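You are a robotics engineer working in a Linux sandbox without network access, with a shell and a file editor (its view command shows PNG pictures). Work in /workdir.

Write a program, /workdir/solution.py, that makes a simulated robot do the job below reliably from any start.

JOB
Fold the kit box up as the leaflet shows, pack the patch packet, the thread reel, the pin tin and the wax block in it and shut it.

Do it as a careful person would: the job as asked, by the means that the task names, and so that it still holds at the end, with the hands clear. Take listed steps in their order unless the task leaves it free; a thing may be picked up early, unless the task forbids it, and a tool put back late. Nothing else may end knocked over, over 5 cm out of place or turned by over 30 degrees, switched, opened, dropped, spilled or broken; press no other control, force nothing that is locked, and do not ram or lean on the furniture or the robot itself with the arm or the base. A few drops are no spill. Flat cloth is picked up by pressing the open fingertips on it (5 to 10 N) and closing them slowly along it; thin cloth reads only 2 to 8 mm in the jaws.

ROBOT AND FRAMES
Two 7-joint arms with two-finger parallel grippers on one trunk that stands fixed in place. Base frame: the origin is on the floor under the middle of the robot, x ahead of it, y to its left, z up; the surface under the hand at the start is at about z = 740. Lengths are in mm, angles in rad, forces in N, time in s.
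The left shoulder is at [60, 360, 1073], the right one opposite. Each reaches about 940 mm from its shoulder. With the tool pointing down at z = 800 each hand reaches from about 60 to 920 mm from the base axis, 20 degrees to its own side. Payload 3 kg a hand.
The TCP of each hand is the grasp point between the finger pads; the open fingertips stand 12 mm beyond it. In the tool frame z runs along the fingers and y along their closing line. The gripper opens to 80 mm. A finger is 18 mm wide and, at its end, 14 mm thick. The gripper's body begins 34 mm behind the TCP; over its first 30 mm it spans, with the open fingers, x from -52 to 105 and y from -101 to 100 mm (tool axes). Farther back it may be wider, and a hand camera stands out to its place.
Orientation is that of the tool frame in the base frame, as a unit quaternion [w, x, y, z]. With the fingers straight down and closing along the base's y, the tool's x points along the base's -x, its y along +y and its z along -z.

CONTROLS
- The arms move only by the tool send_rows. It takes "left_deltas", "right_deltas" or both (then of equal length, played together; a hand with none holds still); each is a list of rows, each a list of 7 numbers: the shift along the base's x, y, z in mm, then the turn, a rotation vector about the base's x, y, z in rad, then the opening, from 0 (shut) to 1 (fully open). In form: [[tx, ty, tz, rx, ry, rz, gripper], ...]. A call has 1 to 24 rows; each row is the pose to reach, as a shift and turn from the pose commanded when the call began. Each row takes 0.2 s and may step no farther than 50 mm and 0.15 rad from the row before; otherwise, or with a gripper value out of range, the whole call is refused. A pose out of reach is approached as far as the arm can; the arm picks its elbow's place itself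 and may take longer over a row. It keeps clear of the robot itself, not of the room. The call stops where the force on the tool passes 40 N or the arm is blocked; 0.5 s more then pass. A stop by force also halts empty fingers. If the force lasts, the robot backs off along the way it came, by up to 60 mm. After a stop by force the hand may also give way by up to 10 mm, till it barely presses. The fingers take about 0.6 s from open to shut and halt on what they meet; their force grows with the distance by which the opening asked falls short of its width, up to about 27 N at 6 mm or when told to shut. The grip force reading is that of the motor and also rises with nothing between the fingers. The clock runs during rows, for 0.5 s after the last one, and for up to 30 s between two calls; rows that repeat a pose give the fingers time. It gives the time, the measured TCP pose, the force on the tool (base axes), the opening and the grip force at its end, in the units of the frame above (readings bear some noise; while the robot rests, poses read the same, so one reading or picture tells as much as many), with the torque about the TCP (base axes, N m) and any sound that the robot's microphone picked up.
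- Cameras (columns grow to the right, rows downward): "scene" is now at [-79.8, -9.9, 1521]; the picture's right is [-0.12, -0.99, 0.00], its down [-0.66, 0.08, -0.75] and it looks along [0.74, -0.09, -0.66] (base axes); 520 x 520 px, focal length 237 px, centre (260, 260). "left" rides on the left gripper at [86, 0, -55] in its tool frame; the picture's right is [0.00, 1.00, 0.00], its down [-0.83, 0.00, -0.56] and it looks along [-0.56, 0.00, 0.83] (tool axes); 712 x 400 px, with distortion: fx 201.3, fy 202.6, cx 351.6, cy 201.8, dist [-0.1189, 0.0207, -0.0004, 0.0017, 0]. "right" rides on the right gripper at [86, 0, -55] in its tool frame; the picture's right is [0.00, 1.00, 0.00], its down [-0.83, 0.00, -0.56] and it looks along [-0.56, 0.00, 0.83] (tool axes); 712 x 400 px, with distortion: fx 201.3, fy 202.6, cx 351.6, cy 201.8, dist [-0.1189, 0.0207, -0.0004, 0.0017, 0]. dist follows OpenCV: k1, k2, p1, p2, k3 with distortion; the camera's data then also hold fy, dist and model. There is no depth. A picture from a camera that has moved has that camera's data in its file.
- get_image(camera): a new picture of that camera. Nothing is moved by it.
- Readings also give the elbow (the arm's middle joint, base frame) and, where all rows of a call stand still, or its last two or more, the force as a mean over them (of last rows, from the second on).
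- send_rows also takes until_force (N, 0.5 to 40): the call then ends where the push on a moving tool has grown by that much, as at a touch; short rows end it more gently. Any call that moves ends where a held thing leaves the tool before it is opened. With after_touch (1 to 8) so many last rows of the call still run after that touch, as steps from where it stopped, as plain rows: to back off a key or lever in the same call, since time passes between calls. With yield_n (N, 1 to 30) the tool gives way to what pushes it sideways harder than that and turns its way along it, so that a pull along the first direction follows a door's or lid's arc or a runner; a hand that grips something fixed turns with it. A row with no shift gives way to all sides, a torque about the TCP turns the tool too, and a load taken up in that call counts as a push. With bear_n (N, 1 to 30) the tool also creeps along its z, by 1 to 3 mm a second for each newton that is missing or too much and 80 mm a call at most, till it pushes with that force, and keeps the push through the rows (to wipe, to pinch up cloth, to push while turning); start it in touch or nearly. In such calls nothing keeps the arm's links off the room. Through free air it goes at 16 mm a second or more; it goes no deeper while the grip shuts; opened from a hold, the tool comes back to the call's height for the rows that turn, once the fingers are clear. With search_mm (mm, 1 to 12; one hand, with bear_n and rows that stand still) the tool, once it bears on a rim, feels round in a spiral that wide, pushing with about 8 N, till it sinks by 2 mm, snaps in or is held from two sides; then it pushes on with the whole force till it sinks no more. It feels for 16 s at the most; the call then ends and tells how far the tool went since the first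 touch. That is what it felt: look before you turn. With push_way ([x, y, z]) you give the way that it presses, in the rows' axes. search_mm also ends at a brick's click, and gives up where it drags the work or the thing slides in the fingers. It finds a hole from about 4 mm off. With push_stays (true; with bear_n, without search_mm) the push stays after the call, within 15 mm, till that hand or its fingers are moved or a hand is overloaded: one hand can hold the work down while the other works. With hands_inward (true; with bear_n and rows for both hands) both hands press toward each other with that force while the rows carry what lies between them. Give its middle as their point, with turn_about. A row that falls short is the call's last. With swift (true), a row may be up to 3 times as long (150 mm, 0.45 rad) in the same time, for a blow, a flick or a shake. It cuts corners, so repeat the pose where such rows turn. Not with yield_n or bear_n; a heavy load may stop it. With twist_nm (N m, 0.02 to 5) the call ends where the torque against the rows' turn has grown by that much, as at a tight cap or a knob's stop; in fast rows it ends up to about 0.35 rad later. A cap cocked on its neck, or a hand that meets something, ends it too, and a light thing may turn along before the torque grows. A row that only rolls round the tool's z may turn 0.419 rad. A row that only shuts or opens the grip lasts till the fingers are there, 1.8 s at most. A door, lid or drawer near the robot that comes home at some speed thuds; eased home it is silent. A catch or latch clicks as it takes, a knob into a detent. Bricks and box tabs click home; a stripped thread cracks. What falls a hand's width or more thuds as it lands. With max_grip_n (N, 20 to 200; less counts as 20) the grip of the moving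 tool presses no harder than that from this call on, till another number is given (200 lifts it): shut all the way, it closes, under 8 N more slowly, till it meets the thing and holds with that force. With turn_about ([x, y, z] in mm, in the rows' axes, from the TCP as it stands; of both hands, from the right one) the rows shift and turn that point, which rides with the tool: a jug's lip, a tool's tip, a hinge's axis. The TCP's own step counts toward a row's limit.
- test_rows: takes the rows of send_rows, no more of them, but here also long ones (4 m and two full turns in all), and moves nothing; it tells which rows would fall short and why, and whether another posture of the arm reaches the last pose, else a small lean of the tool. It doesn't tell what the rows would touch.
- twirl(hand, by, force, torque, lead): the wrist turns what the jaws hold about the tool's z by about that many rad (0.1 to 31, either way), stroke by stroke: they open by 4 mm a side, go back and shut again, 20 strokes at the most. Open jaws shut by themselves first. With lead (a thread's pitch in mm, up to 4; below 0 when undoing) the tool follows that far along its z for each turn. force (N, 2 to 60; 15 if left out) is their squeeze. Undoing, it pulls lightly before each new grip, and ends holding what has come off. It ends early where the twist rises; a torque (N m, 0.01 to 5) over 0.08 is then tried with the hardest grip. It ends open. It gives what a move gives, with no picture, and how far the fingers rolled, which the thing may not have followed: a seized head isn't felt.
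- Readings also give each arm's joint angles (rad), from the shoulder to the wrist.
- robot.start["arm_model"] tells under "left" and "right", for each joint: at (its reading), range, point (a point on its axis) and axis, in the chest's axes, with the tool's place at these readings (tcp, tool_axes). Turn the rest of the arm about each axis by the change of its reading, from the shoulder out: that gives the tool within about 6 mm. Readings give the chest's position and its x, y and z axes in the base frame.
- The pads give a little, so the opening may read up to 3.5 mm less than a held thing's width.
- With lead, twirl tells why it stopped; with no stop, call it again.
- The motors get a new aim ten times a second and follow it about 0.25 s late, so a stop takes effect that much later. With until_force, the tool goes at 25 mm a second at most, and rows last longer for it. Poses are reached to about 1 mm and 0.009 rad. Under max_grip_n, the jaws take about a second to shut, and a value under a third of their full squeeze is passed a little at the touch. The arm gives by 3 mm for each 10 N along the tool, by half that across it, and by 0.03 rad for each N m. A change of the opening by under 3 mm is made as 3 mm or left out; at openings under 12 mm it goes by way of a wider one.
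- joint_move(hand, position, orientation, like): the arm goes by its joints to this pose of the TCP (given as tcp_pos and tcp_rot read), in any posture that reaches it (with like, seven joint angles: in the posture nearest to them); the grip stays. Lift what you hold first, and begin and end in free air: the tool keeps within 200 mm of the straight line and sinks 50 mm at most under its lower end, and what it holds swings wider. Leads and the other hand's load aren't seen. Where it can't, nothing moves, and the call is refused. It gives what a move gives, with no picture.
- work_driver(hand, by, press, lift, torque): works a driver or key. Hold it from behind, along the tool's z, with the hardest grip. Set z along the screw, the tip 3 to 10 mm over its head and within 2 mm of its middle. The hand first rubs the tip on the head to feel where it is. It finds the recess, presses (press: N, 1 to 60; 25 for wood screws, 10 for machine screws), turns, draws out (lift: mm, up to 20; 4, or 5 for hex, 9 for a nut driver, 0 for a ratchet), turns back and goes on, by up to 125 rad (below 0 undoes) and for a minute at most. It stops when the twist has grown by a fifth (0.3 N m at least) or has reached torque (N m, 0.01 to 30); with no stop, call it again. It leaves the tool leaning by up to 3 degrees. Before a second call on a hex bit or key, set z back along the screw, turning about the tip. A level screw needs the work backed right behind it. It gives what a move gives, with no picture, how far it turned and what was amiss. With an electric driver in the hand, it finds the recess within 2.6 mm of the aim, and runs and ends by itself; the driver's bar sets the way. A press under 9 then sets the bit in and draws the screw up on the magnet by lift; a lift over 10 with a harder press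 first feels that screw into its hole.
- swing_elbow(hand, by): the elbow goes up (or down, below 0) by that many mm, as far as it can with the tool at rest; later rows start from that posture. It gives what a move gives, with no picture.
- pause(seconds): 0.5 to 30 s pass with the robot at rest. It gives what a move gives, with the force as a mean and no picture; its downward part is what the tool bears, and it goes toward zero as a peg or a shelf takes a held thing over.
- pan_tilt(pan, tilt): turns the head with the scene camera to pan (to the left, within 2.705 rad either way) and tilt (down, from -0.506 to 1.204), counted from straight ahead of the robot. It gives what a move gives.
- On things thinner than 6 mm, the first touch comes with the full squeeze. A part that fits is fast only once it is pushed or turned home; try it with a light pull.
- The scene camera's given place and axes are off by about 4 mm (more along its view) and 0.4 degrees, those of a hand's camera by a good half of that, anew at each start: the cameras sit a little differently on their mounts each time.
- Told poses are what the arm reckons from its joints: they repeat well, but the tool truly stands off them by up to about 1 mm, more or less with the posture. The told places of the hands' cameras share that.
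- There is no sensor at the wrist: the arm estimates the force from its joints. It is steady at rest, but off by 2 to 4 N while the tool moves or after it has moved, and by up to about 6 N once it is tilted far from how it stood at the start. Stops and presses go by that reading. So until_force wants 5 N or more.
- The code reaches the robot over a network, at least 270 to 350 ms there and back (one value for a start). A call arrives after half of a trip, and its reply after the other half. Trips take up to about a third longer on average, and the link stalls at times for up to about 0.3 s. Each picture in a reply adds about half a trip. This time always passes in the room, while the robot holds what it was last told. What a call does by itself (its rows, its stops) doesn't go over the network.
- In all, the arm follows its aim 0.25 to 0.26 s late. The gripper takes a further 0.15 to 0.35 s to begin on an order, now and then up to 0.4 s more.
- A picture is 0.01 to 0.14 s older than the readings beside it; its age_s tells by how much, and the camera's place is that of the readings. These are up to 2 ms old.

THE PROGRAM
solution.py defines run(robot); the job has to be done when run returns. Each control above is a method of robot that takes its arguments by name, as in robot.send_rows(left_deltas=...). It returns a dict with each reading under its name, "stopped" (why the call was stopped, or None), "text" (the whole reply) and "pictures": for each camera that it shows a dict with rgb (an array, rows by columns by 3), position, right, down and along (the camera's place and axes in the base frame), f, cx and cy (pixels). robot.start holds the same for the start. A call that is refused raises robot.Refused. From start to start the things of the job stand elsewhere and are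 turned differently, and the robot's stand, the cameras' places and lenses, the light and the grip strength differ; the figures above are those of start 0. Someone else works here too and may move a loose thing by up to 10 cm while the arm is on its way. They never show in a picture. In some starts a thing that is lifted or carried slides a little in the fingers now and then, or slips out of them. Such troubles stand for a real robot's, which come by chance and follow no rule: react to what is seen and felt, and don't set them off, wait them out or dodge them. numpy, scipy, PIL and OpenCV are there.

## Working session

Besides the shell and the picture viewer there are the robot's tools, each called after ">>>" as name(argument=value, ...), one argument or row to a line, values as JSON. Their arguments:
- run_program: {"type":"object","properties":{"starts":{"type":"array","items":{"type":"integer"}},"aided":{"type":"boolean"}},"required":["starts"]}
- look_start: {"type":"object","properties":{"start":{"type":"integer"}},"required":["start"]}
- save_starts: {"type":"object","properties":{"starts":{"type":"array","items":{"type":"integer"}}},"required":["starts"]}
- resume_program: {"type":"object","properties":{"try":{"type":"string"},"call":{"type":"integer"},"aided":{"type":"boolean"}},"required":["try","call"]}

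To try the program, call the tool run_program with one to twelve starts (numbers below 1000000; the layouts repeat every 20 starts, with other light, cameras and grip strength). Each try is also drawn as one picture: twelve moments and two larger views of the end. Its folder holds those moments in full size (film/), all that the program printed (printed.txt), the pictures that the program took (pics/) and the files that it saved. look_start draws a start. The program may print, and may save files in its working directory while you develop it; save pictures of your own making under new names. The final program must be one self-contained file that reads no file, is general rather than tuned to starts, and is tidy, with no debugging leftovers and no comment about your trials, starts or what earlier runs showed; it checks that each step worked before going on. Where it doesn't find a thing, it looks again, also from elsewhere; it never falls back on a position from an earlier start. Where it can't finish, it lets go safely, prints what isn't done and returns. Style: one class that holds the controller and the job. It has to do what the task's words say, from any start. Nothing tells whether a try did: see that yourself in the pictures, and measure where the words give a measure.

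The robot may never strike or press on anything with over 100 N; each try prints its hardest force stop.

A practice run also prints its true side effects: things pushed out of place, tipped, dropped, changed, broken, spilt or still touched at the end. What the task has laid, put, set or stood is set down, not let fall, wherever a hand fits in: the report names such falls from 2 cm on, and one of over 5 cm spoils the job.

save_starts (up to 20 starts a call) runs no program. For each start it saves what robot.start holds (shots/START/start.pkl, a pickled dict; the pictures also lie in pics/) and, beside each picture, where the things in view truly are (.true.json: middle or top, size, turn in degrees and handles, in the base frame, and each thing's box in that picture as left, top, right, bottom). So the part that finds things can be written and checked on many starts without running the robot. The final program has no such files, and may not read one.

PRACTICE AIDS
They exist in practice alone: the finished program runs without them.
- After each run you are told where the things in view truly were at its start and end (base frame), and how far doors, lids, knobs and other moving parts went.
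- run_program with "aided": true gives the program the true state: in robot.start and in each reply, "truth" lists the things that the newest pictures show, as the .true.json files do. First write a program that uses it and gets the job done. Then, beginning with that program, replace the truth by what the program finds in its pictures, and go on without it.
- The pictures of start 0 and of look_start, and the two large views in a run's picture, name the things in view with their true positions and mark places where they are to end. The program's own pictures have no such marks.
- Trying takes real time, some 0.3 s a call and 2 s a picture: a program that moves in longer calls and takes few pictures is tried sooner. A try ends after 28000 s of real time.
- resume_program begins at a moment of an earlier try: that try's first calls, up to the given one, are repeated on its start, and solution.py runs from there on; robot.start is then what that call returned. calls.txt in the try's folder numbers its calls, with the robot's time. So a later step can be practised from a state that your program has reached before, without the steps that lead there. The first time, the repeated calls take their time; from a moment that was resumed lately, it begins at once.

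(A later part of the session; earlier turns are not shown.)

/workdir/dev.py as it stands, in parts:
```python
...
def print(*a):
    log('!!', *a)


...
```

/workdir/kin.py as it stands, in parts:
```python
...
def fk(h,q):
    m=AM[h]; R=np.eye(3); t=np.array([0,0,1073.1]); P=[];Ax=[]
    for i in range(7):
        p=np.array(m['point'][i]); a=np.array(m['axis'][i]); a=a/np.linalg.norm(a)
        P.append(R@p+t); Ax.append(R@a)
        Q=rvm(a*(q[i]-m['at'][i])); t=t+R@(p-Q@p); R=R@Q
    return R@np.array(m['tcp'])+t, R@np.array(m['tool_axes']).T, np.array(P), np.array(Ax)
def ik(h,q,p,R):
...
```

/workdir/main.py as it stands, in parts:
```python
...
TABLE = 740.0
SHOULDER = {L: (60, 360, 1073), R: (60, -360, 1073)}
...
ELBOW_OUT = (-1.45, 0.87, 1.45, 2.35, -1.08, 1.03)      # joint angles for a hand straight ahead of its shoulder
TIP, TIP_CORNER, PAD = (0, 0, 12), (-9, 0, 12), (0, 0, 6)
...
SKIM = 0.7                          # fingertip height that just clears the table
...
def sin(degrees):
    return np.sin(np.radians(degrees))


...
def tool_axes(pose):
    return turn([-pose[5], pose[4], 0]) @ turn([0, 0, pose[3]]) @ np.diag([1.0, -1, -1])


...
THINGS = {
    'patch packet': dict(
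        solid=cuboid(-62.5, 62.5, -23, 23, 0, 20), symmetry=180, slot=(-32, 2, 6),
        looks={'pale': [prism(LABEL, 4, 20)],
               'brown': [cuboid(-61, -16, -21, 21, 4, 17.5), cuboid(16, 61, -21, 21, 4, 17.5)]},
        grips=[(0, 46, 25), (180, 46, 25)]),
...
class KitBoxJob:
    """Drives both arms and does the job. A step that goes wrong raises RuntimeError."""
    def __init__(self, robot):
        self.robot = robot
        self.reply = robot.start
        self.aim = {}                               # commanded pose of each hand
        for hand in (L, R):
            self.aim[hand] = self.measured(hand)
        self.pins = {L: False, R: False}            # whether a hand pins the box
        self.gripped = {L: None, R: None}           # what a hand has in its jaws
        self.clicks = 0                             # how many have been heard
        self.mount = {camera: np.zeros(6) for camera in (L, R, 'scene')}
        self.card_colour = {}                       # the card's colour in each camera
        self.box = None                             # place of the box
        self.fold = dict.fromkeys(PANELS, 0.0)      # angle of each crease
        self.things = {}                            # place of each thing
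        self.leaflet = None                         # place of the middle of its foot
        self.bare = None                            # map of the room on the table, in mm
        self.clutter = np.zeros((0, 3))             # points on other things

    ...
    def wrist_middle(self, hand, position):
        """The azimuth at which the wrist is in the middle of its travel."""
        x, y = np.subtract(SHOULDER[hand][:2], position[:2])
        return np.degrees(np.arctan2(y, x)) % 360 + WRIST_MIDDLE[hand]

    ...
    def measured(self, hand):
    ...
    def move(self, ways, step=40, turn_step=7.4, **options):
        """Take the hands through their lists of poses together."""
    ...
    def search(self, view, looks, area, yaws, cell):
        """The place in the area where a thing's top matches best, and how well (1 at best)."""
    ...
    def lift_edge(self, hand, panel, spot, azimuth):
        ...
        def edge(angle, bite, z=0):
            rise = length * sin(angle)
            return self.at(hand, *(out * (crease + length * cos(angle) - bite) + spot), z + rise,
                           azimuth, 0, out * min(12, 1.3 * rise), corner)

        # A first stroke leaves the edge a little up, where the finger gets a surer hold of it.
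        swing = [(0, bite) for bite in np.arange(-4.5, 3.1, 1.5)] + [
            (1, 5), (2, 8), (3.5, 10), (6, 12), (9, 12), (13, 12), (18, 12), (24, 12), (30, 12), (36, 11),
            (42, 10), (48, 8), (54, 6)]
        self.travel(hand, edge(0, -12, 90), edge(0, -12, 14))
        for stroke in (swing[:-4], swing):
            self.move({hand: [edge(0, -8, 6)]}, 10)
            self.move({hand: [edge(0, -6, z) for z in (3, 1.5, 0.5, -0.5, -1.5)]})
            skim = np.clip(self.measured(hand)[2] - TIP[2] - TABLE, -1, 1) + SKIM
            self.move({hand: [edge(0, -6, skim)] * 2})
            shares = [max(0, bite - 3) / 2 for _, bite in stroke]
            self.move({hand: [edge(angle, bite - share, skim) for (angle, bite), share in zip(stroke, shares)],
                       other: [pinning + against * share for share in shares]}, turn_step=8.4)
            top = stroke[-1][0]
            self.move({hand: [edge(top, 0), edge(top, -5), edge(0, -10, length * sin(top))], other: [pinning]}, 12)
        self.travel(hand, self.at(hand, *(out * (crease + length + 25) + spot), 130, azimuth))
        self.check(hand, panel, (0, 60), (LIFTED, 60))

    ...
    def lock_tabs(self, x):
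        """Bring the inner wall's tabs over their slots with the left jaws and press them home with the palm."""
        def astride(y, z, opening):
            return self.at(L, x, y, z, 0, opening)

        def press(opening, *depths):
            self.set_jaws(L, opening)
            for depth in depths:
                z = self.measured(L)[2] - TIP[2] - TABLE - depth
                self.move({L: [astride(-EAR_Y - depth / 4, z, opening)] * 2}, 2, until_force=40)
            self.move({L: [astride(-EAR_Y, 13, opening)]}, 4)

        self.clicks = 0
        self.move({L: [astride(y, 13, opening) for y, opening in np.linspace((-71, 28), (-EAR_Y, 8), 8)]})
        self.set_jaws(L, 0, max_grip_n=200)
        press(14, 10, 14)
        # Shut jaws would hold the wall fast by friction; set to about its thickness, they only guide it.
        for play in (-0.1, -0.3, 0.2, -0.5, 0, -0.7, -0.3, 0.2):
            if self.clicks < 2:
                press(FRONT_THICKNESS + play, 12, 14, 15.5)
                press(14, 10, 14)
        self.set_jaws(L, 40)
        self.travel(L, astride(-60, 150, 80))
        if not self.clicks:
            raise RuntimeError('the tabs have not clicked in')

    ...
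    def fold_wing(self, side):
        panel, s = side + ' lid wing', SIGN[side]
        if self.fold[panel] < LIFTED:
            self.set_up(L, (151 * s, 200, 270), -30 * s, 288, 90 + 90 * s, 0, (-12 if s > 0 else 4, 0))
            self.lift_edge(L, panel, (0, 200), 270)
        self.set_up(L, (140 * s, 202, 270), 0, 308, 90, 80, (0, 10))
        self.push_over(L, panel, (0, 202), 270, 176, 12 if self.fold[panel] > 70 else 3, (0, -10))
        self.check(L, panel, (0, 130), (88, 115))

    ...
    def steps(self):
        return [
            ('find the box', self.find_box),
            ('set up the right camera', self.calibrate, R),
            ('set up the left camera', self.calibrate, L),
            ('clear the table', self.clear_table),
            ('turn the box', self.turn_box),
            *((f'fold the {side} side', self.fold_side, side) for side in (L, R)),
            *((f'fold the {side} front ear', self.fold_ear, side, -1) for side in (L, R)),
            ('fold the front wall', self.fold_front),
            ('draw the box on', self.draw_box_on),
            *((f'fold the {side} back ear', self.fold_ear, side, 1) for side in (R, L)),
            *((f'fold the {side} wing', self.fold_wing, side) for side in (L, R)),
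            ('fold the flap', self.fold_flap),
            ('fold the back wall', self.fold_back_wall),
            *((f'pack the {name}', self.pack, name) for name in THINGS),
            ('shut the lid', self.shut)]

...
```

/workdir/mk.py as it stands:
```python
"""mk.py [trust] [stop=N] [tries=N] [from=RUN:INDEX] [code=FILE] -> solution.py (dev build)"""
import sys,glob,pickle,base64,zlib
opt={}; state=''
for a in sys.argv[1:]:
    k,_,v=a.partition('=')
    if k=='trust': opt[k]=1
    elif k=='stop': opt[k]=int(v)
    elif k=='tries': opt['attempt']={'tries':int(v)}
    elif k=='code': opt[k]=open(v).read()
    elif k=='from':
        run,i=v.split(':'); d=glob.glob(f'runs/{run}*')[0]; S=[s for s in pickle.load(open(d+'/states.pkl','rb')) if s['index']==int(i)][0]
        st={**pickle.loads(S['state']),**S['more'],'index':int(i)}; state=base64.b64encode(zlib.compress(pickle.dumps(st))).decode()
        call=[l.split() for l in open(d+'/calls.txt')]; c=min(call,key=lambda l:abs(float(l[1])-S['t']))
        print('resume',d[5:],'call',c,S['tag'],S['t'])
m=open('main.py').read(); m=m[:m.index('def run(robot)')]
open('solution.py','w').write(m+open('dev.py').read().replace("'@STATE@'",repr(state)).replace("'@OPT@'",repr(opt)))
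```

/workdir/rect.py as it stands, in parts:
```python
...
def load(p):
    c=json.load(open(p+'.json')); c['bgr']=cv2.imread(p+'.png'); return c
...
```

```bash
cd /workdir && cat > q.py <<'P'
import sys,pickle,glob,numpy as np
np.set_printoptions(precision=2,suppress=True,linewidth=200)
S=pickle.load(open(glob.glob(f'runs/{sys.argv[1]}')[0]+'/sends.pkl','rb')); h=sys.argv[2]
for s in S:
    if float(sys.argv[3])<=s['t']<=float(sys.argv[4]) and h in s['hands']: print(f"{s['t']:.1f}",s['where'].split('<')[0],np.array(s['q'][h]),s['m'][h][:6].round(0),(s['stop'] or '')[:20])
P
python3 q.py 063_start16 right 135 235; echo; python3 q.py 063_start8 right 160 205
python3 - <<'P'
import pickle,glob,numpy as np
for d in sorted(glob.glob('/workdir/runs/063_*')):
    S=pickle.load(open(d+'/sends.pkl','rb')); o={}
    for s in S:
        for h in s['hands']:
            k=s['tag'].split()[0]+h[0]; o[k]=min(o.get(k,9),s['q'][h][5])
    print(d[-7:],' '.join(f'{k}:{v:.2f}' for k,v in o.items() if v<0.3))
P
```

```text
151.6 lift_edge:1031 [-1.22  0.74  1.06  2.67 -1.5   0.63 -1.  ] [ 410. -300.  766.  304.   -0.   -0.] 
152.6 lift_edge:1033 [-1.19  0.77  1.03  2.64 -1.52  0.64 -0.98] [ 414. -298.  759.  304.   -0.   -0.] 
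154.6 lift_edge:1034 [-1.16  0.78  1.    2.63 -1.54  0.64 -0.96] [ 415. -297.  752.  304.   -0.   -0.] 
155.8 lift_edge:1036 [-1.17  0.78  1.01  2.63 -1.54  0.64 -0.97] [ 416. -298.  753.  304.   -0.   -0.] 
159.7 lift_edge:1038 [-1.25  0.76  1.03  2.65 -1.76  0.48 -0.83] [ 429. -291.  775.  304.  -10.   -6.] 
161.3 lift_edge:1041 [-1.23  0.68  1.09  2.68 -1.42  0.6  -1.03] [ 412. -300.  778.  304.   -0.    0.] 
162.6 lift_edge:1033 [-1.16  0.73  1.    2.64 -1.51  0.6  -0.97] [ 413. -298.  758.  304.   -0.    0.] 
164.6 lift_edge:1034 [-1.14  0.75  0.98  2.63 -1.52  0.6  -0.96] [ 414. -298.  753.  304.   -0.    0.] stopped in row 5 (ri
169.8 let_go:1374 [-1.19  0.69  1.06  2.66 -1.44  0.59 -1.02] [ 415. -297.  773.  304.   -0.    0.] 
171.2 let_go:1376 [-1.72  0.65  1.71  2.77 -1.03  0.78 -1.28] [ 415. -297.  882.  304.   -0.    0.] 
176.7 set_up:391 [-1.75  0.66  1.72  2.79 -1.04  0.78 -1.29] [ 410. -300.  881.  304.   -0.    0.] 
190.1 lift_edge:1031 [-1.14  0.67  1.    2.65 -1.44  0.56 -1.03] [ 416. -301.  766.  305.   -0.    0.] 
191.1 lift_edge:1033 [-1.1   0.7   0.96  2.62 -1.47  0.56 -1.01] [ 420. -298.  757.  305.   -0.    0.] 
192.9 lift_edge:1034 [-1.08  0.72  0.94  2.61 -1.49  0.56 -0.99] [ 422. -298.  752.  305.   -0.    0.] 
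194.2 lift_edge:1036 [-1.08  0.71  0.94  2.62 -1.49  0.56 -0.99] [ 421. -298.  752.  305.   -0.    0.] 
198.1 lift_edge:1038 [-1.15  0.69  0.95  2.63 -1.74  0.37 -0.81] [ 435. -289.  774.  305.  -10.   -7.] 
199.7 lift_edge:1041 [-1.15  0.61  1.02  2.67 -1.35  0.52 -1.08] [ 418. -300.  778.  305.   -0.    0.] 
200.9 lift_edge:1033 [-1.07  0.67  0.93  2.63 -1.44  0.53 -1.02] [ 420. -298.  758.  305.   -0.   -0.] 
202.8 lift_edge:1034 [-1.05  0.68  0.91  2.62 -1.46  0.53 -1.  ] [ 421. -298.  752.  305.   -0.    0.] 
204.0 lift_edge:1036 [-1.05  0.68  0.91  2.62 -1.46  0.53 -1.  ] [ 422. -297.  752.  305.   -0.    0.] 
208.7 lift_edge:1038 [-1.12  0.62  0.97  2.63 -1.62  0.34 -0.88] [ 445. -280.  790.  305.  -10.   -7.] 
210.5 lift_edge:1041 [-1.19  0.54  1.08  2.7  -1.25  0.5  -1.15] [ 418. -300.  793.  305.   -0.    0.] 
211.9 lift_edge:1042 [-1.61  0.46  1.58  2.77 -0.95  0.59 -1.36] [ 418. -300.  857.  305.   -0.    0.] 
213.0 lift_edge:1042 [-1.76  0.54  1.75  2.78 -0.92  0.69 -1.38] [ 417. -300.  882.  305.   -0.    0.] 
219.7 set_up:391 [-1.76  0.55  1.72  2.76 -0.93  0.7  -1.42] [ 424. -312.  882.  306.   -0.    0.] 
232.1 push_over:1061 [-1.04  0.59  0.9   2.64 -1.35  0.46 -1.11] [ 426. -310.  766.  306.   -0.    0.] 

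163.9 set_up:389 [-0.73 -0.09  0.47  2.67  0.08  0.55 -0.33] [ 460. -470.  902.  180.    0.   -0.] 
182.6 stand_by:343 [-0.48 -0.07  0.47  2.65  0.07  0.56 -1.57] [ 482. -366.  902.  267.    0.   -0.] 
186.7 let_go:1374 [-0.46 -0.13  0.46  2.64  0.1   0.62 -1.6 ] [ 481. -366.  922.  266.    0.   -0.] 
188.8 set_up:389 [-0.57 -0.03  0.32  2.61  0.02  0.56 -1.78] [ 482. -469.  903.  266.    0.   -0.] 
192.7 stand_by:343 [-0.44 -0.07  0.43  2.65  0.06  0.56 -1.57] [ 481. -366.  902.  266.    0.   -0.] 
198.0 pin:372 [-1.08  0.92  1.4   2.44 -1.23  0.99 -0.31] [ 481. -186.  857.  266.    0.    0.] 
199.6 pin:373 [-0.9   1.01  1.11  2.38 -1.44  0.88 -0.21] [ 480. -186.  764.  267.    0.    0.] 
203.1 pin:377 [-0.88  1.02  1.09  2.36 -1.46  0.87 -0.2 ] [ 481. -187.  755.  267.   -0.    0.] 
204.1 pin:380 [-0.88  1.02  1.09  2.36 -1.46  0.87 -0.2 ] [ 481. -187.  755.  267.   -0.    0.] 
start10 clear_tablel:0.18 fold_back_wallr:0.30 shutr:0.26
start11 fold_back_wallr:0.14 shutr:0.15
start12 clear_tablel:0.20 fold_back_wallr:0.29 shutr:0.27
start13 fold_back_wallr:0.28 shutr:0.25
start14 fold_back_wallr:0.30 shutr:0.27
start15 fold_back_wallr:0.29 shutr:0.26
start16 clear_tablel:0.27 fold_back_wallr:0.29 shutr:0.27
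start18 clear_tablel:0.18 fold_back_wallr:0.29 shutr:0.27
start19 clear_tablel:0.29 fold_back_wallr:0.14 shutr:0.13
_start2 fold_back_wallr:0.14 shutr:0.14
_start7 fold_back_wallr:0.29 shutr:0.26
_start8 fold_back_wallr:0.28 shutr:0.27
```

```bash
cd /workdir && sed -n 1,25p kin.py; cat > t2.py <<'P'
import pickle,glob,numpy as np,kin
from main import *
np.set_printoptions(precision=2,suppress=True,linewidth=200)
j=KitBoxJob.__new__(KitBoxJob); out=[]
for d in sorted(glob.glob('runs/063_*')):
    S=pickle.load(open(d+'/sends.pkl','rb')); C=[l.split() for l in open(d+'/calls.txt')]
    for a,b in zip(C,C[1:]):
        if 'joint_move' in ' '.join(b):
            s=min(S,key=lambda s:abs(s['t']-float(a[1]))); h=s['hands'][0]; pose=s['aim'][h]; q0=np.array(s['q'][h])
            side=np.sign(SHOULDER[h][1]); x,y,_=pose[:3]-SHOULDER[h]; like=np.array([*ELBOW_OUT,side*np.radians(pose[3]-j.wrist_middle(h,pose))]); like[0]-=side*np.arctan2(y,x)
            for _ in range(5): like=kin.ik(h,like,pose[:3],tool_axes(pose))[0]
            P=np.array([kin.fk(h,q)[0] for q in np.linspace(q0,like,21)])
            out.append((P[0,2]-P[:,2].min(),np.linalg.norm(P-P[0],axis=1).max(),d[9:],h,s['t'],s['tag']))
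for o in sorted(out,reverse=True)[:8]: print(o)
print(len(out))
for o in sorted(out,key=lambda o:-o[1])[:5]: print(o)
P
python3 t2.py; grep -n joint_move runs/063_start8/calls.txt
```

```text
import numpy as np, pickle, cv2
from scipy.spatial.transform import Rotation as Rot
AM=pickle.load(open('/workdir/shots/0/start.pkl','rb'))['arm_model']
def rvm(v):
    t=np.linalg.norm(v)
    if t<1e-12: return np.eye(3)
    k=v/t; K=np.array([[0,-k[2],k[1]],[k[2],0,-k[0]],[-k[1],k[0],0]])
    return np.eye(3)+np.sin(t)*K+(1-np.cos(t))*K@K
def fk(h,q):
    m=AM[h]; R=np.eye(3); t=np.array([0,0,1073.1]); P=[];Ax=[]
    for i in range(7):
        p=np.array(m['point'][i]); a=np.array(m['axis'][i]); a=a/np.linalg.norm(a)
        P.append(R@p+t); Ax.append(R@a)
        Q=rvm(a*(q[i]-m['at'][i])); t=t+R@(p-Q@p); R=R@Q
    return R@np.array(m['tcp'])+t, R@np.array(m['tool_axes']).T, np.array(P), np.array(Ax)
def ik(h,q,p,R):
    q=np.array(q,float); rg=np.array(AM[h]['range'])
    for it in range(40):
        p0,R0,P,Ax=fk(h,q); e=np.r_[(p-p0)/300,Rot.from_matrix(R@R0.T).as_rotvec()]
        if np.abs(e).max()<1e-3: break
        J=np.vstack([np.cross(Ax,p0-P).T/300,Ax.T])
        m=np.minimum(q-rg[:,0],rg[:,1]-q); W=np.diag(np.clip(m/0.3,0.05,1))
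        dq=W@J.T@np.linalg.solve(J@W@J.T+1e-3*np.eye(6),e)
        q=np.clip(q+dq*min(1,0.2/np.abs(dq).max()),rg[:,0],rg[:,1])
    return q,np.abs(e).max()*300,np.minimum(q-rg[:,0],rg[:,1]-q).min()
(np.float64(129.51805980566996), np.float64(166.32028322066344), 'start7', 'right', 121.2, 'turn_box ')
(np.float64(122.52112449459275), np.float64(156.65826367142105), 'start16', 'right', 126.5, 'turn_box ')
(np.float64(107.00418751703785), np.float64(139.62788614267012), 'start15', 'right', 56.4, 'turn_box ')
(np.float64(102.48337430084143), np.float64(133.74210299845987), 'start11', 'right', 58.4, 'turn_box ')
(np.float64(98.4984296859351), np.float64(125.10231854573442), 'start2', 'right', 94.0, 'turn_box ')
(np.float64(96.12494314746732), np.float64(123.53379304892499), 'start8', 'right', 192.7, 'turn_box ')
(np.float64(90.7699181155109), np.float64(112.50101179995248), 'start13', 'right', 148.4, 'turn_box ')
(np.float64(86.46511911656694), np.float64(107.96043123004877), 'start14', 'right', 153.1, 'turn_box ')
51
(np.float64(129.51805980566996), np.float64(166.32028322066344), 'start7', 'right', 121.2, 'turn_box ')
(np.float64(122.52112449459275), np.float64(156.65826367142105), 'start16', 'right', 126.5, 'turn_box ')
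(np.float64(107.00418751703785), np.float64(139.62788614267012), 'start15', 'right', 56.4, 'turn_box ')
(np.float64(102.48337430084143), np.float64(133.74210299845987), 'start11', 'right', 58.4, 'turn_box ')
(np.float64(98.4984296859351), np.float64(125.10231854573442), 'start2', 'right', 94.0, 'turn_box ')
95:95 176.8 s joint_move
105:105 196.1 s joint_move
186:186 350.1 s joint_move
267:267 555.1 s joint_move
425:425 866.8 s joint_move
```

```bash
cd /workdir && grep -h click runs/06[23]_*/log.txt | cut -c1-120 | sed 's/stopped in.*tool chan/stop/' | awk '{printf "%s ; ", $0}'; echo; ./G 063_start8 '#9 ' '#10 ' | sed -n '/lock_tabs/,$p' | sed 's/stopped in row \([0-9]*\).*got/stop\1/' | cut -c1-130 | head -75
```

```text
642.3 press:1096<lock_tabs:1106 click, click ; 648.1 press:1096<lock_tabs:1102 click, click ; 523.9 press:1096<lock_tabs:1106 click, click ; 548.4 press:1097<lock_tabs:1106 click, click ; !! fold_front : the tabs have not clicked in ; !! fold_front : the tabs have not clicked in ; 544.7 press:1096<lock_tabs:1106 click, click ; 597.4 press:1096<lock_tabs:1106 click, click ; 595.1 press:1096<lock_tabs:1106 click, click ; 583.8 press:1096<lock_tabs:1106 click, click ; 561.3 press:1128<lock_tabs:1134 click, click ; 512.9 press:1128<lock_tabs:1138 click, click ; 589.7 press:1128<lock_tabs:1138 click, click ; 595.5 press:1128<lock_tabs:1139 click, click ; 615.7 press:1128<lock_tabs:1139 click, click ; 523.8 press:1128<lock_tabs:1138 click, click ; 623.2 press:1128<lock_tabs:1138 click, click ; 549.3 press:1128<lock_tabs:1138 click, click ; 615.4 press:1128<lock_tabs:1138 click, click ; 546.7 press:1128<lock_tabs:1139 click, click ; 602.6 press:1128<lock_tabs:1138 click, click ; 728.7 press:1128<lock_tabs:1138 click, click ; 
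629.8 lock_tabs:1132 l[19.4 -72.3 14.6] e[-0.6 1.4 1.6] F[1 4 4] w23.1 | [503 -129 179] IW66 WT95
631.5 lock_tabs:1133 l[19.2 -78.9 14.4] e[-0.9 -0.1 1.4] F[-1 0 5] w9.2 | [503 -134 179] IW110 WT70
632.7 lock_tabs:1133 l[19.4 -77.9 14.4] e[-0.7 -0 1.4] F[-2 -1 6] w9.2 | [503 -133 179]
635.3 press:1125 l[19.6 -78.3 14.4] e[-0.5 -0.4 1.4] F[-0 -1 -0] w14.2 | 
637.3 press:1128 l[19.5 -78.2 10.2] e[-0.5 2.1 5.8] F[2 2 13] w14.2 | IW108
639.4 press:1128 l[19.5 -77.9 10.1] e[-0.6 3.4 13.9] F[4 -2 31] w14.2 | 
641.2 press:1129 l[19.9 -77.6 12.3] e[-0.2 0.3 -0.7] F[0 1 -1] w14.2 | 
642.9 press:1125 l[19.9 -77.3 12.4] e[-0.2 0.5 -0.6] F[0 1 -1] w10.2 | 
645.3 press:1128 l[19.4 -77.8 10.3] e[-0.7 3 9.9] F[2 2 19] w10.2 | 
646.9 press:1128 l[19.2 -77.8 10.2] e[-0.9 3.5 13.9] F[3 1 28] w10.2 | 
648.2 press:1128 l[19.2 -77.8 10.2] e[-0.9 3.8 15.5] F[5 -0 33] w10.2 | 
650.1 press:1129 l[19.5 -78 12.3] e[0.4 -0.1 -0.7] F[1 1 -0] w10.2 | [502 -133 179]
651.3 press:1125 l[19.3 -77.9 13.3] e[0.2 -0 0.3] F[0 0 -1] w14.2 | 
653.6 press:1128 l[18.6 -77.9 10.3] e[-0.4 2.4 7] F[4 0 14] w14.2 | 
655.4 press:1128 l[18.6 -77.6 10.2] e[-0.5 3.6 13.9] F[4 0 29] w14.2 | 
657.3 press:1129 l[18.8 -77.7 12.9] e[-0.3 0.2 -0.1] F[2 1 -1] w14.2 | 
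658.8 press:1125 l[18.8 -77.8 12.9] e[-0.3 0.1 -0.1] F[2 1 -1] w10.2 | 
661.3 press:1128 l[18.4 -78.1 10.2] e[-0.6 2.7 9.3] F[3 2 21] w10.2 | 
662.9 press:1128 l[18.3 -78.1 10.1] e[-0.7 3.2 13.9] F[6 -1 30] w10.2 | 
664.2 press:1128 l[18.2 -78.1 10.1] e[-0.9 3.5 15.5] F[6 1 34] w10.2 | 
666.0 press:1129 l[18.8 -77.7 12.3] e[-0.3 -0.8 -0.7] F[1 1 -1] w10.2 | [502 -132 179]
667.3 press:1125 l[18.7 -77.8 12.7] e[-0.4 0.1 -0.3] F[1 1 -1] w14.2 | [502 -133 179]
669.6 press:1128 l[18.4 -78.2 10] e[-0.6 2.1 7.3] F[3 1 17] w14.2 | 
671.5 press:1128 l[18.4 -77.8 9.9] e[-0.7 3.4 13.9] F[5 -1 31] w14.2 | 
673.3 press:1129 l[18.6 -79.6 12.6] e[-0.5 -0.7 -0.4] F[1 1 1] w14.2 | [502 -134 179]
674.8 press:1125 l[18.7 -78.6 12.3] e[-0.4 0.3 -0.7] F[1 1 1] w9.2 | IW110
677.3 press:1128 l[18.2 -78.1 10.3] e[-0.8 2.7 10] F[3 0 24] w10.6 | [502 -133 179]
678.9 press:1128 l[18.1 -78.1 10.2] e[-0.9 3.2 13.9] F[5 -1 33] w10.6 | 
680.2 press:1128 l[18 -78 10.2] e[-1.1 3.6 15.5] F[6 -1 38] w10.6 | 
682.0 press:1129 l[16.9 -77.5 12.3] e[0.2 -0.3 -0.7] F[1 1 1] w10.2 | [501 -132 180]
683.8 press:1125 l[18.1 -77.2 13.1] e[-0 -0.3 0.1] F[1 1 1] w14.2 | [501 -132 179]
686.0 press:1128 l[17.5 -77.4 10.1] e[-0.5 1.9 7] F[2 1 15] w14.2 | IW108
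687.8 press:1128 l[17.5 -76.9 10] e[-0.5 3.3 13.9] F[4 -2 31] w14.2 | 
689.7 press:1129 l[17.5 -77 12.5] e[-0.5 -0.1 -0.5] F[1 0 -0] w14.2 | 
691.3 press:1125 l[17.8 -77.7 12.6] e[-0.3 0.2 -0.4] F[1 0 -0] w10.2 | [501 -133 179]
692.6 press:1125 l[17.8 -77.7 12.6] e[-0.3 0.2 -0.4] F[1 0 -0] w10.2 | 
695.0 press:1128 l[17.2 -77.7 10.3] e[-0.9 3.1 9.7] F[1 3 22] w10.2 | 
696.8 press:1128 l[17.1 -77.7 10.2] e[-1 3.6 13.9] F[3 -1 32] w10.2 | 
698.0 press:1128 l[17.1 -77.7 10.2] e[-1 3.9 15.5] F[3 1 36] w10.2 | 
699.9 press:1129 l[17.2 -77.4 12.1] e[0.2 -0.5 -0.9] F[1 1 -0] w10.2 | [500 -132 179]
701.7 press:1125 l[17.4 -78.1 13.3] e[0.3 -0.2 0.3] F[1 1 -1] w14.2 | [500 -133 179]
704.0 press:1128 l[17 -78 10.3] e[-0 2.3 7] F[4 1 16] w14.2 | 
705.8 press:1128 l[16.9 -77.9 10.2] e[-0.2 3.4 13.9] F[4 0 31] w14.2 | 
707.7 press:1129 l[16.9 -77.8 12.5] e[-0.1 0.1 -0.5] F[1 1 1] w14.2 | 
709.1 press:1125 l[16.9 -77.9 12.6] e[-0.1 -0 -0.4] F[1 1 1] w10.2 | 
711.6 press:1128 l[16.5 -78.1 10.4] e[-0.5 2.8 9.8] F[2 3 22] w10.2 | 
713.2 press:1128 l[16.3 -78 10.3] e[-0.8 3.4 13.9] F[5 -1 31] w10.2 | 
714.5 press:1128 l[16.3 -78 10.3] e[-0.8 3.7 15.5] F[5 0 36] w10.2 | 
716.4 press:1129 l[15.3 -78.5 12.2] e[-0.4 -0.3 -0.8] F[-0 1 -0] w10.2 | [500 -133 180]
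717.6 press:1125 l[15.2 -78.3 13.3] e[-0.5 -0.1 0.3] F[0 1 -1] w14.2 | 
719.9 press:1128 l[15.4 -78.4 10.3] e[-0.2 2.2 7] F[4 0 15] w14.2 | 
721.7 press:1128 l[15.3 -78 10.2] e[-0.3 3.5 13.9] F[5 -2 31] w14.2 | 
723.5 press:1129 l[15.4 -78 12.4] e[-0.3 0.2 -0.6] F[1 0 -1] w14.2 | 
725.0 press:1125 l[15.4 -77.8 12.5] e[-0.3 0.4 -0.5] F[1 0 -1] w10.2 | 
726.2 press:1125 l[15.4 -77.9 12.4] e[-0.3 0.3 -0.6] F[1 0 -1] w10.2 | 
728.7 press:1128 l[15.2 -78.3 9.1] e[-0.4 2.8 8.7] F[1 2 18] w9.6 click, click | IW99 WT82
730.3 press:1128 l[15 -78.4 8.3] e[-0.6 3.3 13.2] F[3 -1 29] w9.6 | IW90 WT90
731.8 press:1128 l[14.9 -78.4 8.2] e[-0.7 3.6 15.4] F[4 0 34] w9.6 | 
733.9 press:1129 l[16.3 -78.5 12.9] e[0.2 0.5 -0.1] F[0 1 -1] w9.6 | [499 -134 179]
735.6 press:1125 l[16.3 -78.6 12.8] e[0.2 0.4 -0.2] F[1 0 -1] w13.5 | 
737.9 press:1128 l[15.9 -78.6 8.2] e[-0.1 1.8 5.4] F[2 3 10] w13.5 | [499 -133 179]
739.9 press:1128 l[15.7 -77.5 8] e[-0.4 3.9 13.8] F[3 1 30] w13.5 | 
741.7 press:1129 l[16.2 -77.4 12.5] e[0.1 0.6 -0.5] F[1 1 -1] w13.5 | 
743.4 lock_tabs:1140 l[16.1 -77.4 12.5] e[-0 0.6 -0.5] F[1 1 -1] w39.6 | 
744.9 lock_tabs:1141 l[15.7 -78.6 104.8] e[-0.4 -0.6 -0.2] F[1 1 -2] w39.6 | 
746.1 lock_tabs:1141 l[15.7 -60.3 149.5] e[-0.3 -0.6 -0.5] F[1 0 0] w79.5 | 
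p48 FW 90/89.4
p48 box [-0.6 0.5 0.5] 0.90
p48 FW 91/89.4
[499 -133 179] LBE-38 WT90 LS90 IW90 FW89 RFE90 LFE90 RS90
#10 t=746 draw_box_on
```

```bash
cd /workdir && cat > lk.py <<'P'
import sys,glob,re
for d in sorted(sum((glob.glob(f'runs/{a}_*') for a in sys.argv[1:]),[])):
    o=[];n=0
    for l in open(d+'/moves.txt'):
        if 'lock_tabs' not in l: continue
        m=re.search(r' l\[(\S+) (\S+) (\S+?) ?\] e\[.*?\] F\[(\S+) (\S+) (\S+?) ?\] w(\S+)',l)
        if not m: continue
        w=m[7]; F=float(m[6]); ck='click' in l
        if 'press' not in l: 
            if not n: o=[f'shut {w}']
        elif (F>11 or ck):
            n+=1
            t=w+(f'*F{F:.0f}' if ck else '')
            if t!=o[-1] and (float(w)<12 or ck): o.append(t)
            elif float(w)>12 and o[-1]!='|': o.append('|')
        if ck: break
    print(d[5:],' '.join(o))
P
python3 lk.py 062 063
```

```text
062_start0 shut 21.2 | 9.5*F17
062_start1 shut 9.3 14.1*F11
062_start11 shut 19.6 | 9.2 9.7*F27
062_start16 
062_start2 shut 9.2 | 10.4 | 10.0 9.6*F-0
062_start4 shut 20.6 | 9.1 9.3 9.3*F32
062_start5 shut 9.1 | 9.6*F18
062_start6 shut 9.1 | 10.3 14.1*F13
062_start7 
062_start9 shut 22.0 | 9.7*F19
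063_start10 shut 9.2 14.3*F7
063_start11 shut 9.2 | 9.4*F18
063_start12 shut 20.4 | 9.5 9.5*F26
063_start13 shut 9.4 | 9.4 14.0*F14
063_start14 shut 19.1 | 9.4 14.4*F15
063_start15 shut 16.0 | 9.2 9.4*F29
063_start16 shut 21.1 | 9.2 9.2*F30
063_start18 shut 19.2 | 9.5*F18
063_start19 shut 9.2 | 10.2 | 9.5*F19
063_start2 shut 18.0 | 9.2 14.4*F12
063_start7 shut 9.2 | 10.2 | 9.5*F16
063_start8 shut 9.2 | 10.2 | 10.2 | 10.6 | 10.2 | 10.2 | 9.6*F18
```

```bash
cd /workdir && cat > mv.py <<'P'
import sys,glob,pickle,numpy as np
from main import THINGS
for d in sorted(sum((glob.glob(f'runs/{a}_*') for a in sys.argv[1:]),[])):
    P=pickle.load(open(d+'/pics.pkl','rb')); last={}; o=[]
    for i,p in enumerate(P):
        st=pickle.loads(p['state'])
        for n in [*THINGS,'kit box']:
            if n not in p['seen']: continue
            c=np.array(p['T'][n]['centre']); bel=st['box'] if n=='kit box' else st['things'].get(n)
            if n in last and np.hypot(*(c-last[n][0])[:2])>15 and c[2]<760 and last[n][0][2]<760:
                mine=any(q['where'].startswith('pick') and np.hypot(*(np.array(q['reply']['left_tcp_pos'])-last[n][0])[:2])<30 and q['reply']['left_tcp_pos'][2]<800 for q in P[last[n][1]:i]) or (n=='kit box' and 'slide_box' in p['where'])
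                if not mine: o.append(f"{n[:3]} {np.round(c-last[n][0])[:2]} p{last[n][1]}-{i} {p['tag']} {p['where']}")
            last[n]=(c,i)
    if o: print(d[5:],' ; '.join(o))
P
python3 mv.py 062 063
```

```text
062_start0 wax [-58.  45.] p105-106 pack wax block pick:834<pack:951
062_start1 pin [-15.  70.] p13-14 clear_table  pick:834<put_aside:926
062_start11 kit [  0. -59.] p68-69 pack patch packet pack:963<<module>:1 ; kit [  0. -60.] p69-70 pack patch packet pack:979<<module>:1
063_start14 wax [-44.  37.] p13-14 clear_table  pick:844<put_aside:936
063_start15 wax [ 74. -57.] p93-94 pack wax block pick:844<pack:1007
063_start16 pin [ 77. -57.] p11-12 clear_table  pick:844<put_aside:936
063_start8 pat [-29.  46.] p9-10 clear_table  pick:844<put_aside:936
```

```bash
cd /workdir && python3 - <<'P'
s=open('main.py').read()
def rep(a,b,n=1):
    global s
    assert s.count(a)==n,(a,s.count(a))
    s=s.replace(a,b)
rep('''        for stroke in (swing[:-4], swing):
            self.move({hand: [edge(0, -8, 6)]}, 10)
            self.move({hand: [edge(0, -6, z) for z in (3, 1.5, 0.5, -0.5, -1.5)]})
            skim = np.clip(self.measured(hand)[2] - TIP[2] - TABLE, -1, 1) + SKIM
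            self.move({hand: [edge(0, -6, skim)] * 2})
''','''        self.move({hand: [edge(0, -8, 6)]}, 10)
        self.move({hand: [edge(0, -6, z) for z in (4, 2.5, 1.6, 1, 0.5, 0, -0.5, -1, -1.4)]})
        skim = np.clip(self.measured(hand)[2] - TIP[2] - TABLE, -1, 1) + SKIM
        for stroke in (swing[:-4], swing):
            self.move({hand: [edge(0, -6, skim)] * 2}, 1.5)
''')
rep('''edge(0, -10, length * sin(top))], other: [pinning]}, 12)
''','''edge(0, -10, length * sin(top))], other: [pinning]}, 12)
''')
rep("        self.clicks = 0\n        self.move({L: [astride","        self.move({L: [astride")
rep("(-0.1, -0.3, 0.2, -0.5, 0, -0.7, -0.3, 0.2)","(-0.1, -0.7, -0.4, -1, -0.2, -0.7, 0.2, -1.3, -0.5, -0.8)")
rep("270, 176, 12 if self.fold[panel] > 70 else 3, (0, -10))","270, 172, 12 if self.fold[panel] > 70 else 0, (0, -10))")
rep("""            ('draw the box on', self.draw_box_on),
""","""            ('clear the way on', self.clear_table),
            ('draw the box on', self.draw_box_on),
""")
open('main.py','w').write(s)
P
sed -i "s/step!='#21'/step!='#22'/" S; python3 mk.py
```

```text
(no output)
```

>>> run_program(
  starts=[8,20,21,23,24,25,26,27,29,36,37,39],
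  aided=true,
)

```text
start 8: the program ran to its end; ended at 1427 s after 689 calls; force stops 0; side effects: none; picture: runs/064_start8/film.png
truly, at the start (base frame, mm): kit box middle [527.0, -164.0, 741.0], turned 87.0 degrees; patch packet middle [744.0, -2.0, 750.0], turned -5.0 degrees; kit box inside top [525.0, -164.0, 743.0], turned 87.0 degrees; thread reel middle [619.0, 37.0, 754.0], turned 60.0 degrees; pin tin middle [532.0, 30.0, 749.0], turned -78.0 degrees; wax block middle [634.0, 106.0, 749.0], turned -67.0 degrees; kit box left side middle [521.0, -276.0, 741.0], turned to -0.0 degrees (shut 90.0, open 0.0); kit box left front ear middle [628.0, -282.0, 741.0], turned to -0.0 degrees (shut 90.0, open 0.0); kit box left back ear middle [414.0, -270.0, 741.0], turned to 0.0 degrees (shut 90.0, open 0.0); kit box front wall middle [634.0, -170.0, 741.0], turned to -0.0 degrees (shut 90.0, open 0.0); kit box wall top middle [663.0, -172.0, 741.0], turned to -0.0 degrees (shut 90.0, open 0.0); kit box inner wall middle [691.0, -174.0, 741.0], turned to -0.0 degrees (shut 90.0, open 0.0); kit box back wall middle [420.0, -158.0, 741.0], turned to -0.0 degrees (shut 90.0, open 0.0); kit box right front ear middle [641.0, -59.0, 741.0], turned to -0.0 degrees (shut 90.0, open 0.0); kit box left lid wing middle [309.0, -254.0, 741.0], turned to 0.0 degrees (shut 90.0, open 0.0); box leaflet middle [873.0, -335.0, 873.0], turned -89.0 degrees
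truly, at the end (base frame, mm): folded teal t-shirt middle [444.0, 436.0, 791.0], turned -90.0 degrees; folded teal t-shirt middle [446.0, 442.0, 771.0], turned -89.0 degrees; folded teal t-shirt middle [434.0, 436.0, 750.0], turned -91.0 degrees; kit box wall top middle [470.0, 126.0, 793.0], turned to 88.8 degrees (shut 90.0, open 0.0); kit box front wall middle [470.0, 130.0, 767.0], turned to 89.4 degrees (shut 90.0, open 0.0); cone dish middle [528.0, -708.0, 745.0], turned -90.0 degrees; kit box inner wall middle [470.0, 122.0, 768.0], turned to 90.4 degrees (shut 90.0, open 0.0); kit box lid flap middle [470.0, 118.0, 771.0], turned to 87.1 degrees (shut 90.0, open 0.0); felt pad middle [618.0, -708.0, 746.0], turned -90.0 degrees; mast middle [718.0, -718.0, 851.0], turned -90.0 degrees; kit box lid middle [473.0, 41.0, 792.0], turned to 92.6 degrees (shut 90.0, open 0.0); cone dish middle [508.0, -793.0, 745.0], turned -90.0 degrees
truly, parts that move: kit box left side turns from 90 (shut) to 0 (open) degrees: -0 at the start, -0 to 157 on the way, 89.6 at the end; kit box left front ear turns from 90 (shut) to 0 (open) degrees: -0 at the start, -66 to 163.2 on the way, 89.6 at the end; kit box left back ear turns from 90 (shut) to 0 (open) degrees: 0 at the start, -66 to 172 on the way, 90 at the end; kit box front wall turns from 90 (shut) to 0 (open) degrees: -0 at the start, -0.2 to 90.5 on the way, 89.4 at the end; kit box wall top turns from 90 (shut) to 0 (open) degrees: -0 at the start, -0 to 98.2 on the way, 88.8 at the end; kit box inner wall turns from 90 (shut) to 0 (open) degrees: -0 at the start, -0 to 109.3 on the way, 90.4 at the end; kit box back wall turns from 90 (shut) to 0 (open) degrees: -0 at the start, -2 to 90.5 on the way, 87.6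 at the end; kit box right front ear turns from 90 (shut) to 0 (open) degrees: -0 at the start, -70.1 to 162.7 on the way, 89.6 at the end

start 20: the program ran to its end; ended at 1831 s after 976 calls; force stops 0; side effects: none; picture: runs/064_start20/film.png
truly, at the start (base frame, mm): kit box middle [634.0, -253.0, 741.0], turned 178.0 degrees; patch packet middle [681.0, 34.0, 750.0], turned -129.0 degrees; kit box inside top [634.0, -255.0, 743.0], turned 178.0 degrees; thread reel middle [564.0, 45.0, 754.0], turned -8.0 degrees; pin tin middle [501.0, 124.0, 749.0], turned -60.0 degrees; wax block middle [400.0, 19.0, 749.0], turned -99.0 degrees; kit box right back ear middle [518.0, -356.0, 741.0], turned to 0.0 degrees (shut 90.0, open 0.0); kit box right lid wing middle [524.0, -462.0, 741.0], turned to 0.0 degrees (shut 90.0, open 0.0); kit box back wall middle [629.0, -361.0, 741.0], turned to -0.0 degrees (shut 90.0, open 0.0); kit box lid middle [625.0, -462.0, 741.0], turned to 0.0 degrees (shut 90.0, open 0.0); kit box right side middle [522.0, -249.0, 741.0], turned to 0.0 degrees (shut 90.0, open 0.0); kit box lid flap middle [622.0, -560.0, 741.0], turned to 0.0 degrees (shut 90.0, open 0.0); kit box left lid wing middle [727.0, -470.0, 741.0], turned to 0.0 degrees (shut 90.0, open 0.0); kit box left back ear middle [741.0, -364.0, 741.0], turned to 0.0 degrees (shut 90.0, open 0.0); kit box right front ear middle [526.0, -141.0, 741.0], turned to -0.0 degrees (shut 90.0, open 0.0); kit box left side middle [746.0, -258.0, 741.0], turned to 0.0 degrees (shut 90.0, open 0.0)
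truly, at the end (base frame, mm): kit box middle [475.0, 48.0, 741.0], turned -179.0 degrees; patch packet middle [509.0, 45.0, 753.0], turned -89.0 degrees; kit box inside top [475.0, 47.0, 743.0], turned -179.0 degrees; thread reel middle [443.0, -9.0, 757.0], turned 45.0 degrees; pin tin middle [612.0, 215.0, 758.0], turned 44.0 degrees; wax block middle [401.0, 218.0, 749.0], turned -98.0 degrees; folded teal t-shirt middle [444.0, 436.0, 791.0], turned -90.0 degrees; folded teal t-shirt middle [446.0, 442.0, 771.0], turned -89.0 degrees; folded teal t-shirt middle [434.0, 436.0, 750.0], turned -91.0 degrees; kit box lid flap middle [478.0, -178.0, 897.0], turned to 70.3 degrees (shut 90.0, open 0.0); kit box lid middle [477.0, -128.0, 826.0], turned to 0.0 degrees (shut 90.0, open 0.0); kit box right lid wing middle [396.0, -119.0, 843.0], turned to 92.9 degrees (shut 90.0, open 0.0); kit box left lid wing middle [559.0, -117.0, 843.0], turned to 89.9 degrees (shut 90.0, open 0.0); kit box wall top middle [474.0, 127.0, 793.0], turned to 88.6 degrees (shut 90.0, open 0.0); kit box front wall middle [474.0, 130.0, 767.0], turned to 89.4 degrees (shut 90.0, open 0.0); kit box right front ear middle [416.0, 126.0, 767.0], turned to 89.6 degrees (shut 90.0, open 0.0)
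truly, parts that move: kit box right back ear turns from 90 (shut) to 0 (open) degrees: 0 at the start, -68.1 to 172 on the way, 89.5 at the end; kit box right lid wing turns from 90 (shut) to 0 (open) degrees: 0 at the start, 0 to 169.8 on the way, 92.9 at the end; kit box back wall turns from 90 (shut) to 0 (open) degrees: -0 at the start, -1.9 to 90.2 on the way, 41.7 at the end; kit box lid turns from 90 (shut) to 0 (open) degrees: 0 at the start, -4 to 9.2 on the way, 0 at the end; kit box right side turns from 90 (shut) to 0 (open) degrees: 0 at the start, 0 to 157.6 on the way, 89.2 at the end; kit box lid flap turns from 90 (shut) to 0 (open) degrees: 0 at the start, -0.1 to 136.2 on the way, 70.3 at the end; kit box left lid wing turns from 90 (shut) to 0 (open) degrees: 0 at the start, 0 to 169.9 on the way, 89.9 at the end; kit box left back ear turns from 90 (shut) to 0 (open) degrees: 0 at the start, -62.4 to 172 on the way, 90.6 at the end

start 21: the program ran to its end; ended at 1436 s after 679 calls; force stops 0; side effects: none; picture: runs/064_start21/film.png
truly, at the start (base frame, mm): kit box middle [678.0, -190.0, 741.0], turned 176.0 degrees; patch packet middle [643.0, 196.0, 750.0], turned -51.0 degrees; kit box inside top [678.0, -192.0, 743.0], turned 176.0 degrees; thread reel middle [534.0, -10.0, 754.0], turned -151.0 degrees; pin tin middle [650.0, 69.0, 749.0], turned -70.0 degrees; wax block middle [408.0, 36.0, 749.0], turned 68.0 degrees; kit box right back ear middle [558.0, -288.0, 741.0], turned to 0.0 degrees (shut 90.0, open 0.0); kit box right lid wing middle [561.0, -394.0, 741.0], turned to 0.0 degrees (shut 90.0, open 0.0); kit box back wall middle [670.0, -297.0, 741.0], turned to -0.0 degrees (shut 90.0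, open 0.0); kit box right side middle [566.0, -182.0, 741.0], turned to 0.0 degrees (shut 90.0, open 0.0); kit box lid middle [662.0, -399.0, 741.0], turned to 0.0 degrees (shut 90.0, open 0.0); kit box right front ear middle [574.0, -75.0, 741.0], turned to -0.0 degrees (shut 90.0, open 0.0); kit box inner wall middle [690.0, -26.0, 741.0], turned to -0.0 degrees (shut 90.0, open 0.0); kit box wall top middle [688.0, -54.0, 741.0], turned to -0.0 degrees (shut 90.0, open 0.0); kit box lid flap middle [655.0, -496.0, 741.0], turned to 0.0 degrees (shut 90.0, open 0.0); folded teal t-shirt middle [494.0, 486.0, 791.0], turned -90.0 degrees
truly, at the end (base frame, mm): folded teal t-shirt middle [494.0, 486.0, 791.0], turned -90.0 degrees; folded teal t-shirt middle [496.0, 492.0, 771.0], turned -89.0 degrees; folded teal t-shirt middle [484.0, 486.0, 750.0], turned -91.0 degrees; kit box wall top middle [469.0, 129.0, 793.0], turned to 88.9 degrees (shut 90.0, open 0.0); cone dish middle [578.0, -658.0, 745.0], turned -90.0 degrees; kit box front wall middle [468.0, 132.0, 767.0], turned to 89.4 degrees (shut 90.0, open 0.0); kit box inner wall middle [469.0, 125.0, 768.0], turned to 90.3 degrees (shut 90.0, open 0.0); kit box lid flap middle [469.0, 121.0, 771.0], turned to 87.0 degrees (shut 90.0, open 0.0); felt pad middle [668.0, -658.0, 746.0], turned -90.0 degrees; cone dish middle [558.0, -743.0, 745.0], turned -90.0 degrees; mast middle [768.0, -668.0, 851.0], turned -90.0 degrees; kit box lid middle [471.0, 43.0, 792.0], turned to 92.7 degrees (shut 90.0, open 0.0); felt pad middle [653.0, -738.0, 746.0], turned -90.0 degrees; kit box right lid wing middle [390.0, 44.0, 772.0], turned to 92.1 degrees (shut 90.0, open 0.0); kit box right side middle [384.0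, 48.0, 767.0], turned to 89.5 degrees (shut 90.0, open 0.0)
truly, parts that move: kit box right back ear turns from 90 (shut) to 0 (open) degrees: 0 at the start, -68.3 to 172 on the way, 89.5 at the end; kit box right lid wing turns from 90 (shut) to 0 (open) degrees: 0 at the start, 0 to 168 on the way, 92.1 at the end; kit box back wall turns from 90 (shut) to 0 (open) degrees: -0 at the start, -2 to 90.5 on the way, 87.5 at the end; kit box right side turns from 90 (shut) to 0 (open) degrees: 0 at the start, 0 to 157.7 on the way, 89.5 at the end; kit box lid turns from 90 (shut) to 0 (open) degrees: 0 at the start, -4.1 to 92.7 on the way, 92.7 at the end; kit box right front ear turns from 90 (shut) to 0 (open) degrees: -0 at the start, -68.3 to 164.2 on the way, 89.6 at the end; kit box inner wall turns from 90 (shut) to 0 (open) degrees: -0 at the start, -0 to 109.3 on the way, 90.3 at the end; kit box wall top turns from 90 (shut) to 0 (open) degrees: -0 at the start, -0 to 98.2 on the way, 88.9 at the end

start 23: the program ran to its end; ended at 1518 s after 784 calls; force stops 0; side effects: kit pins was dropped, not set down; pin tin was let fall 6 cm into its place; picture: runs/064_start23/film.png
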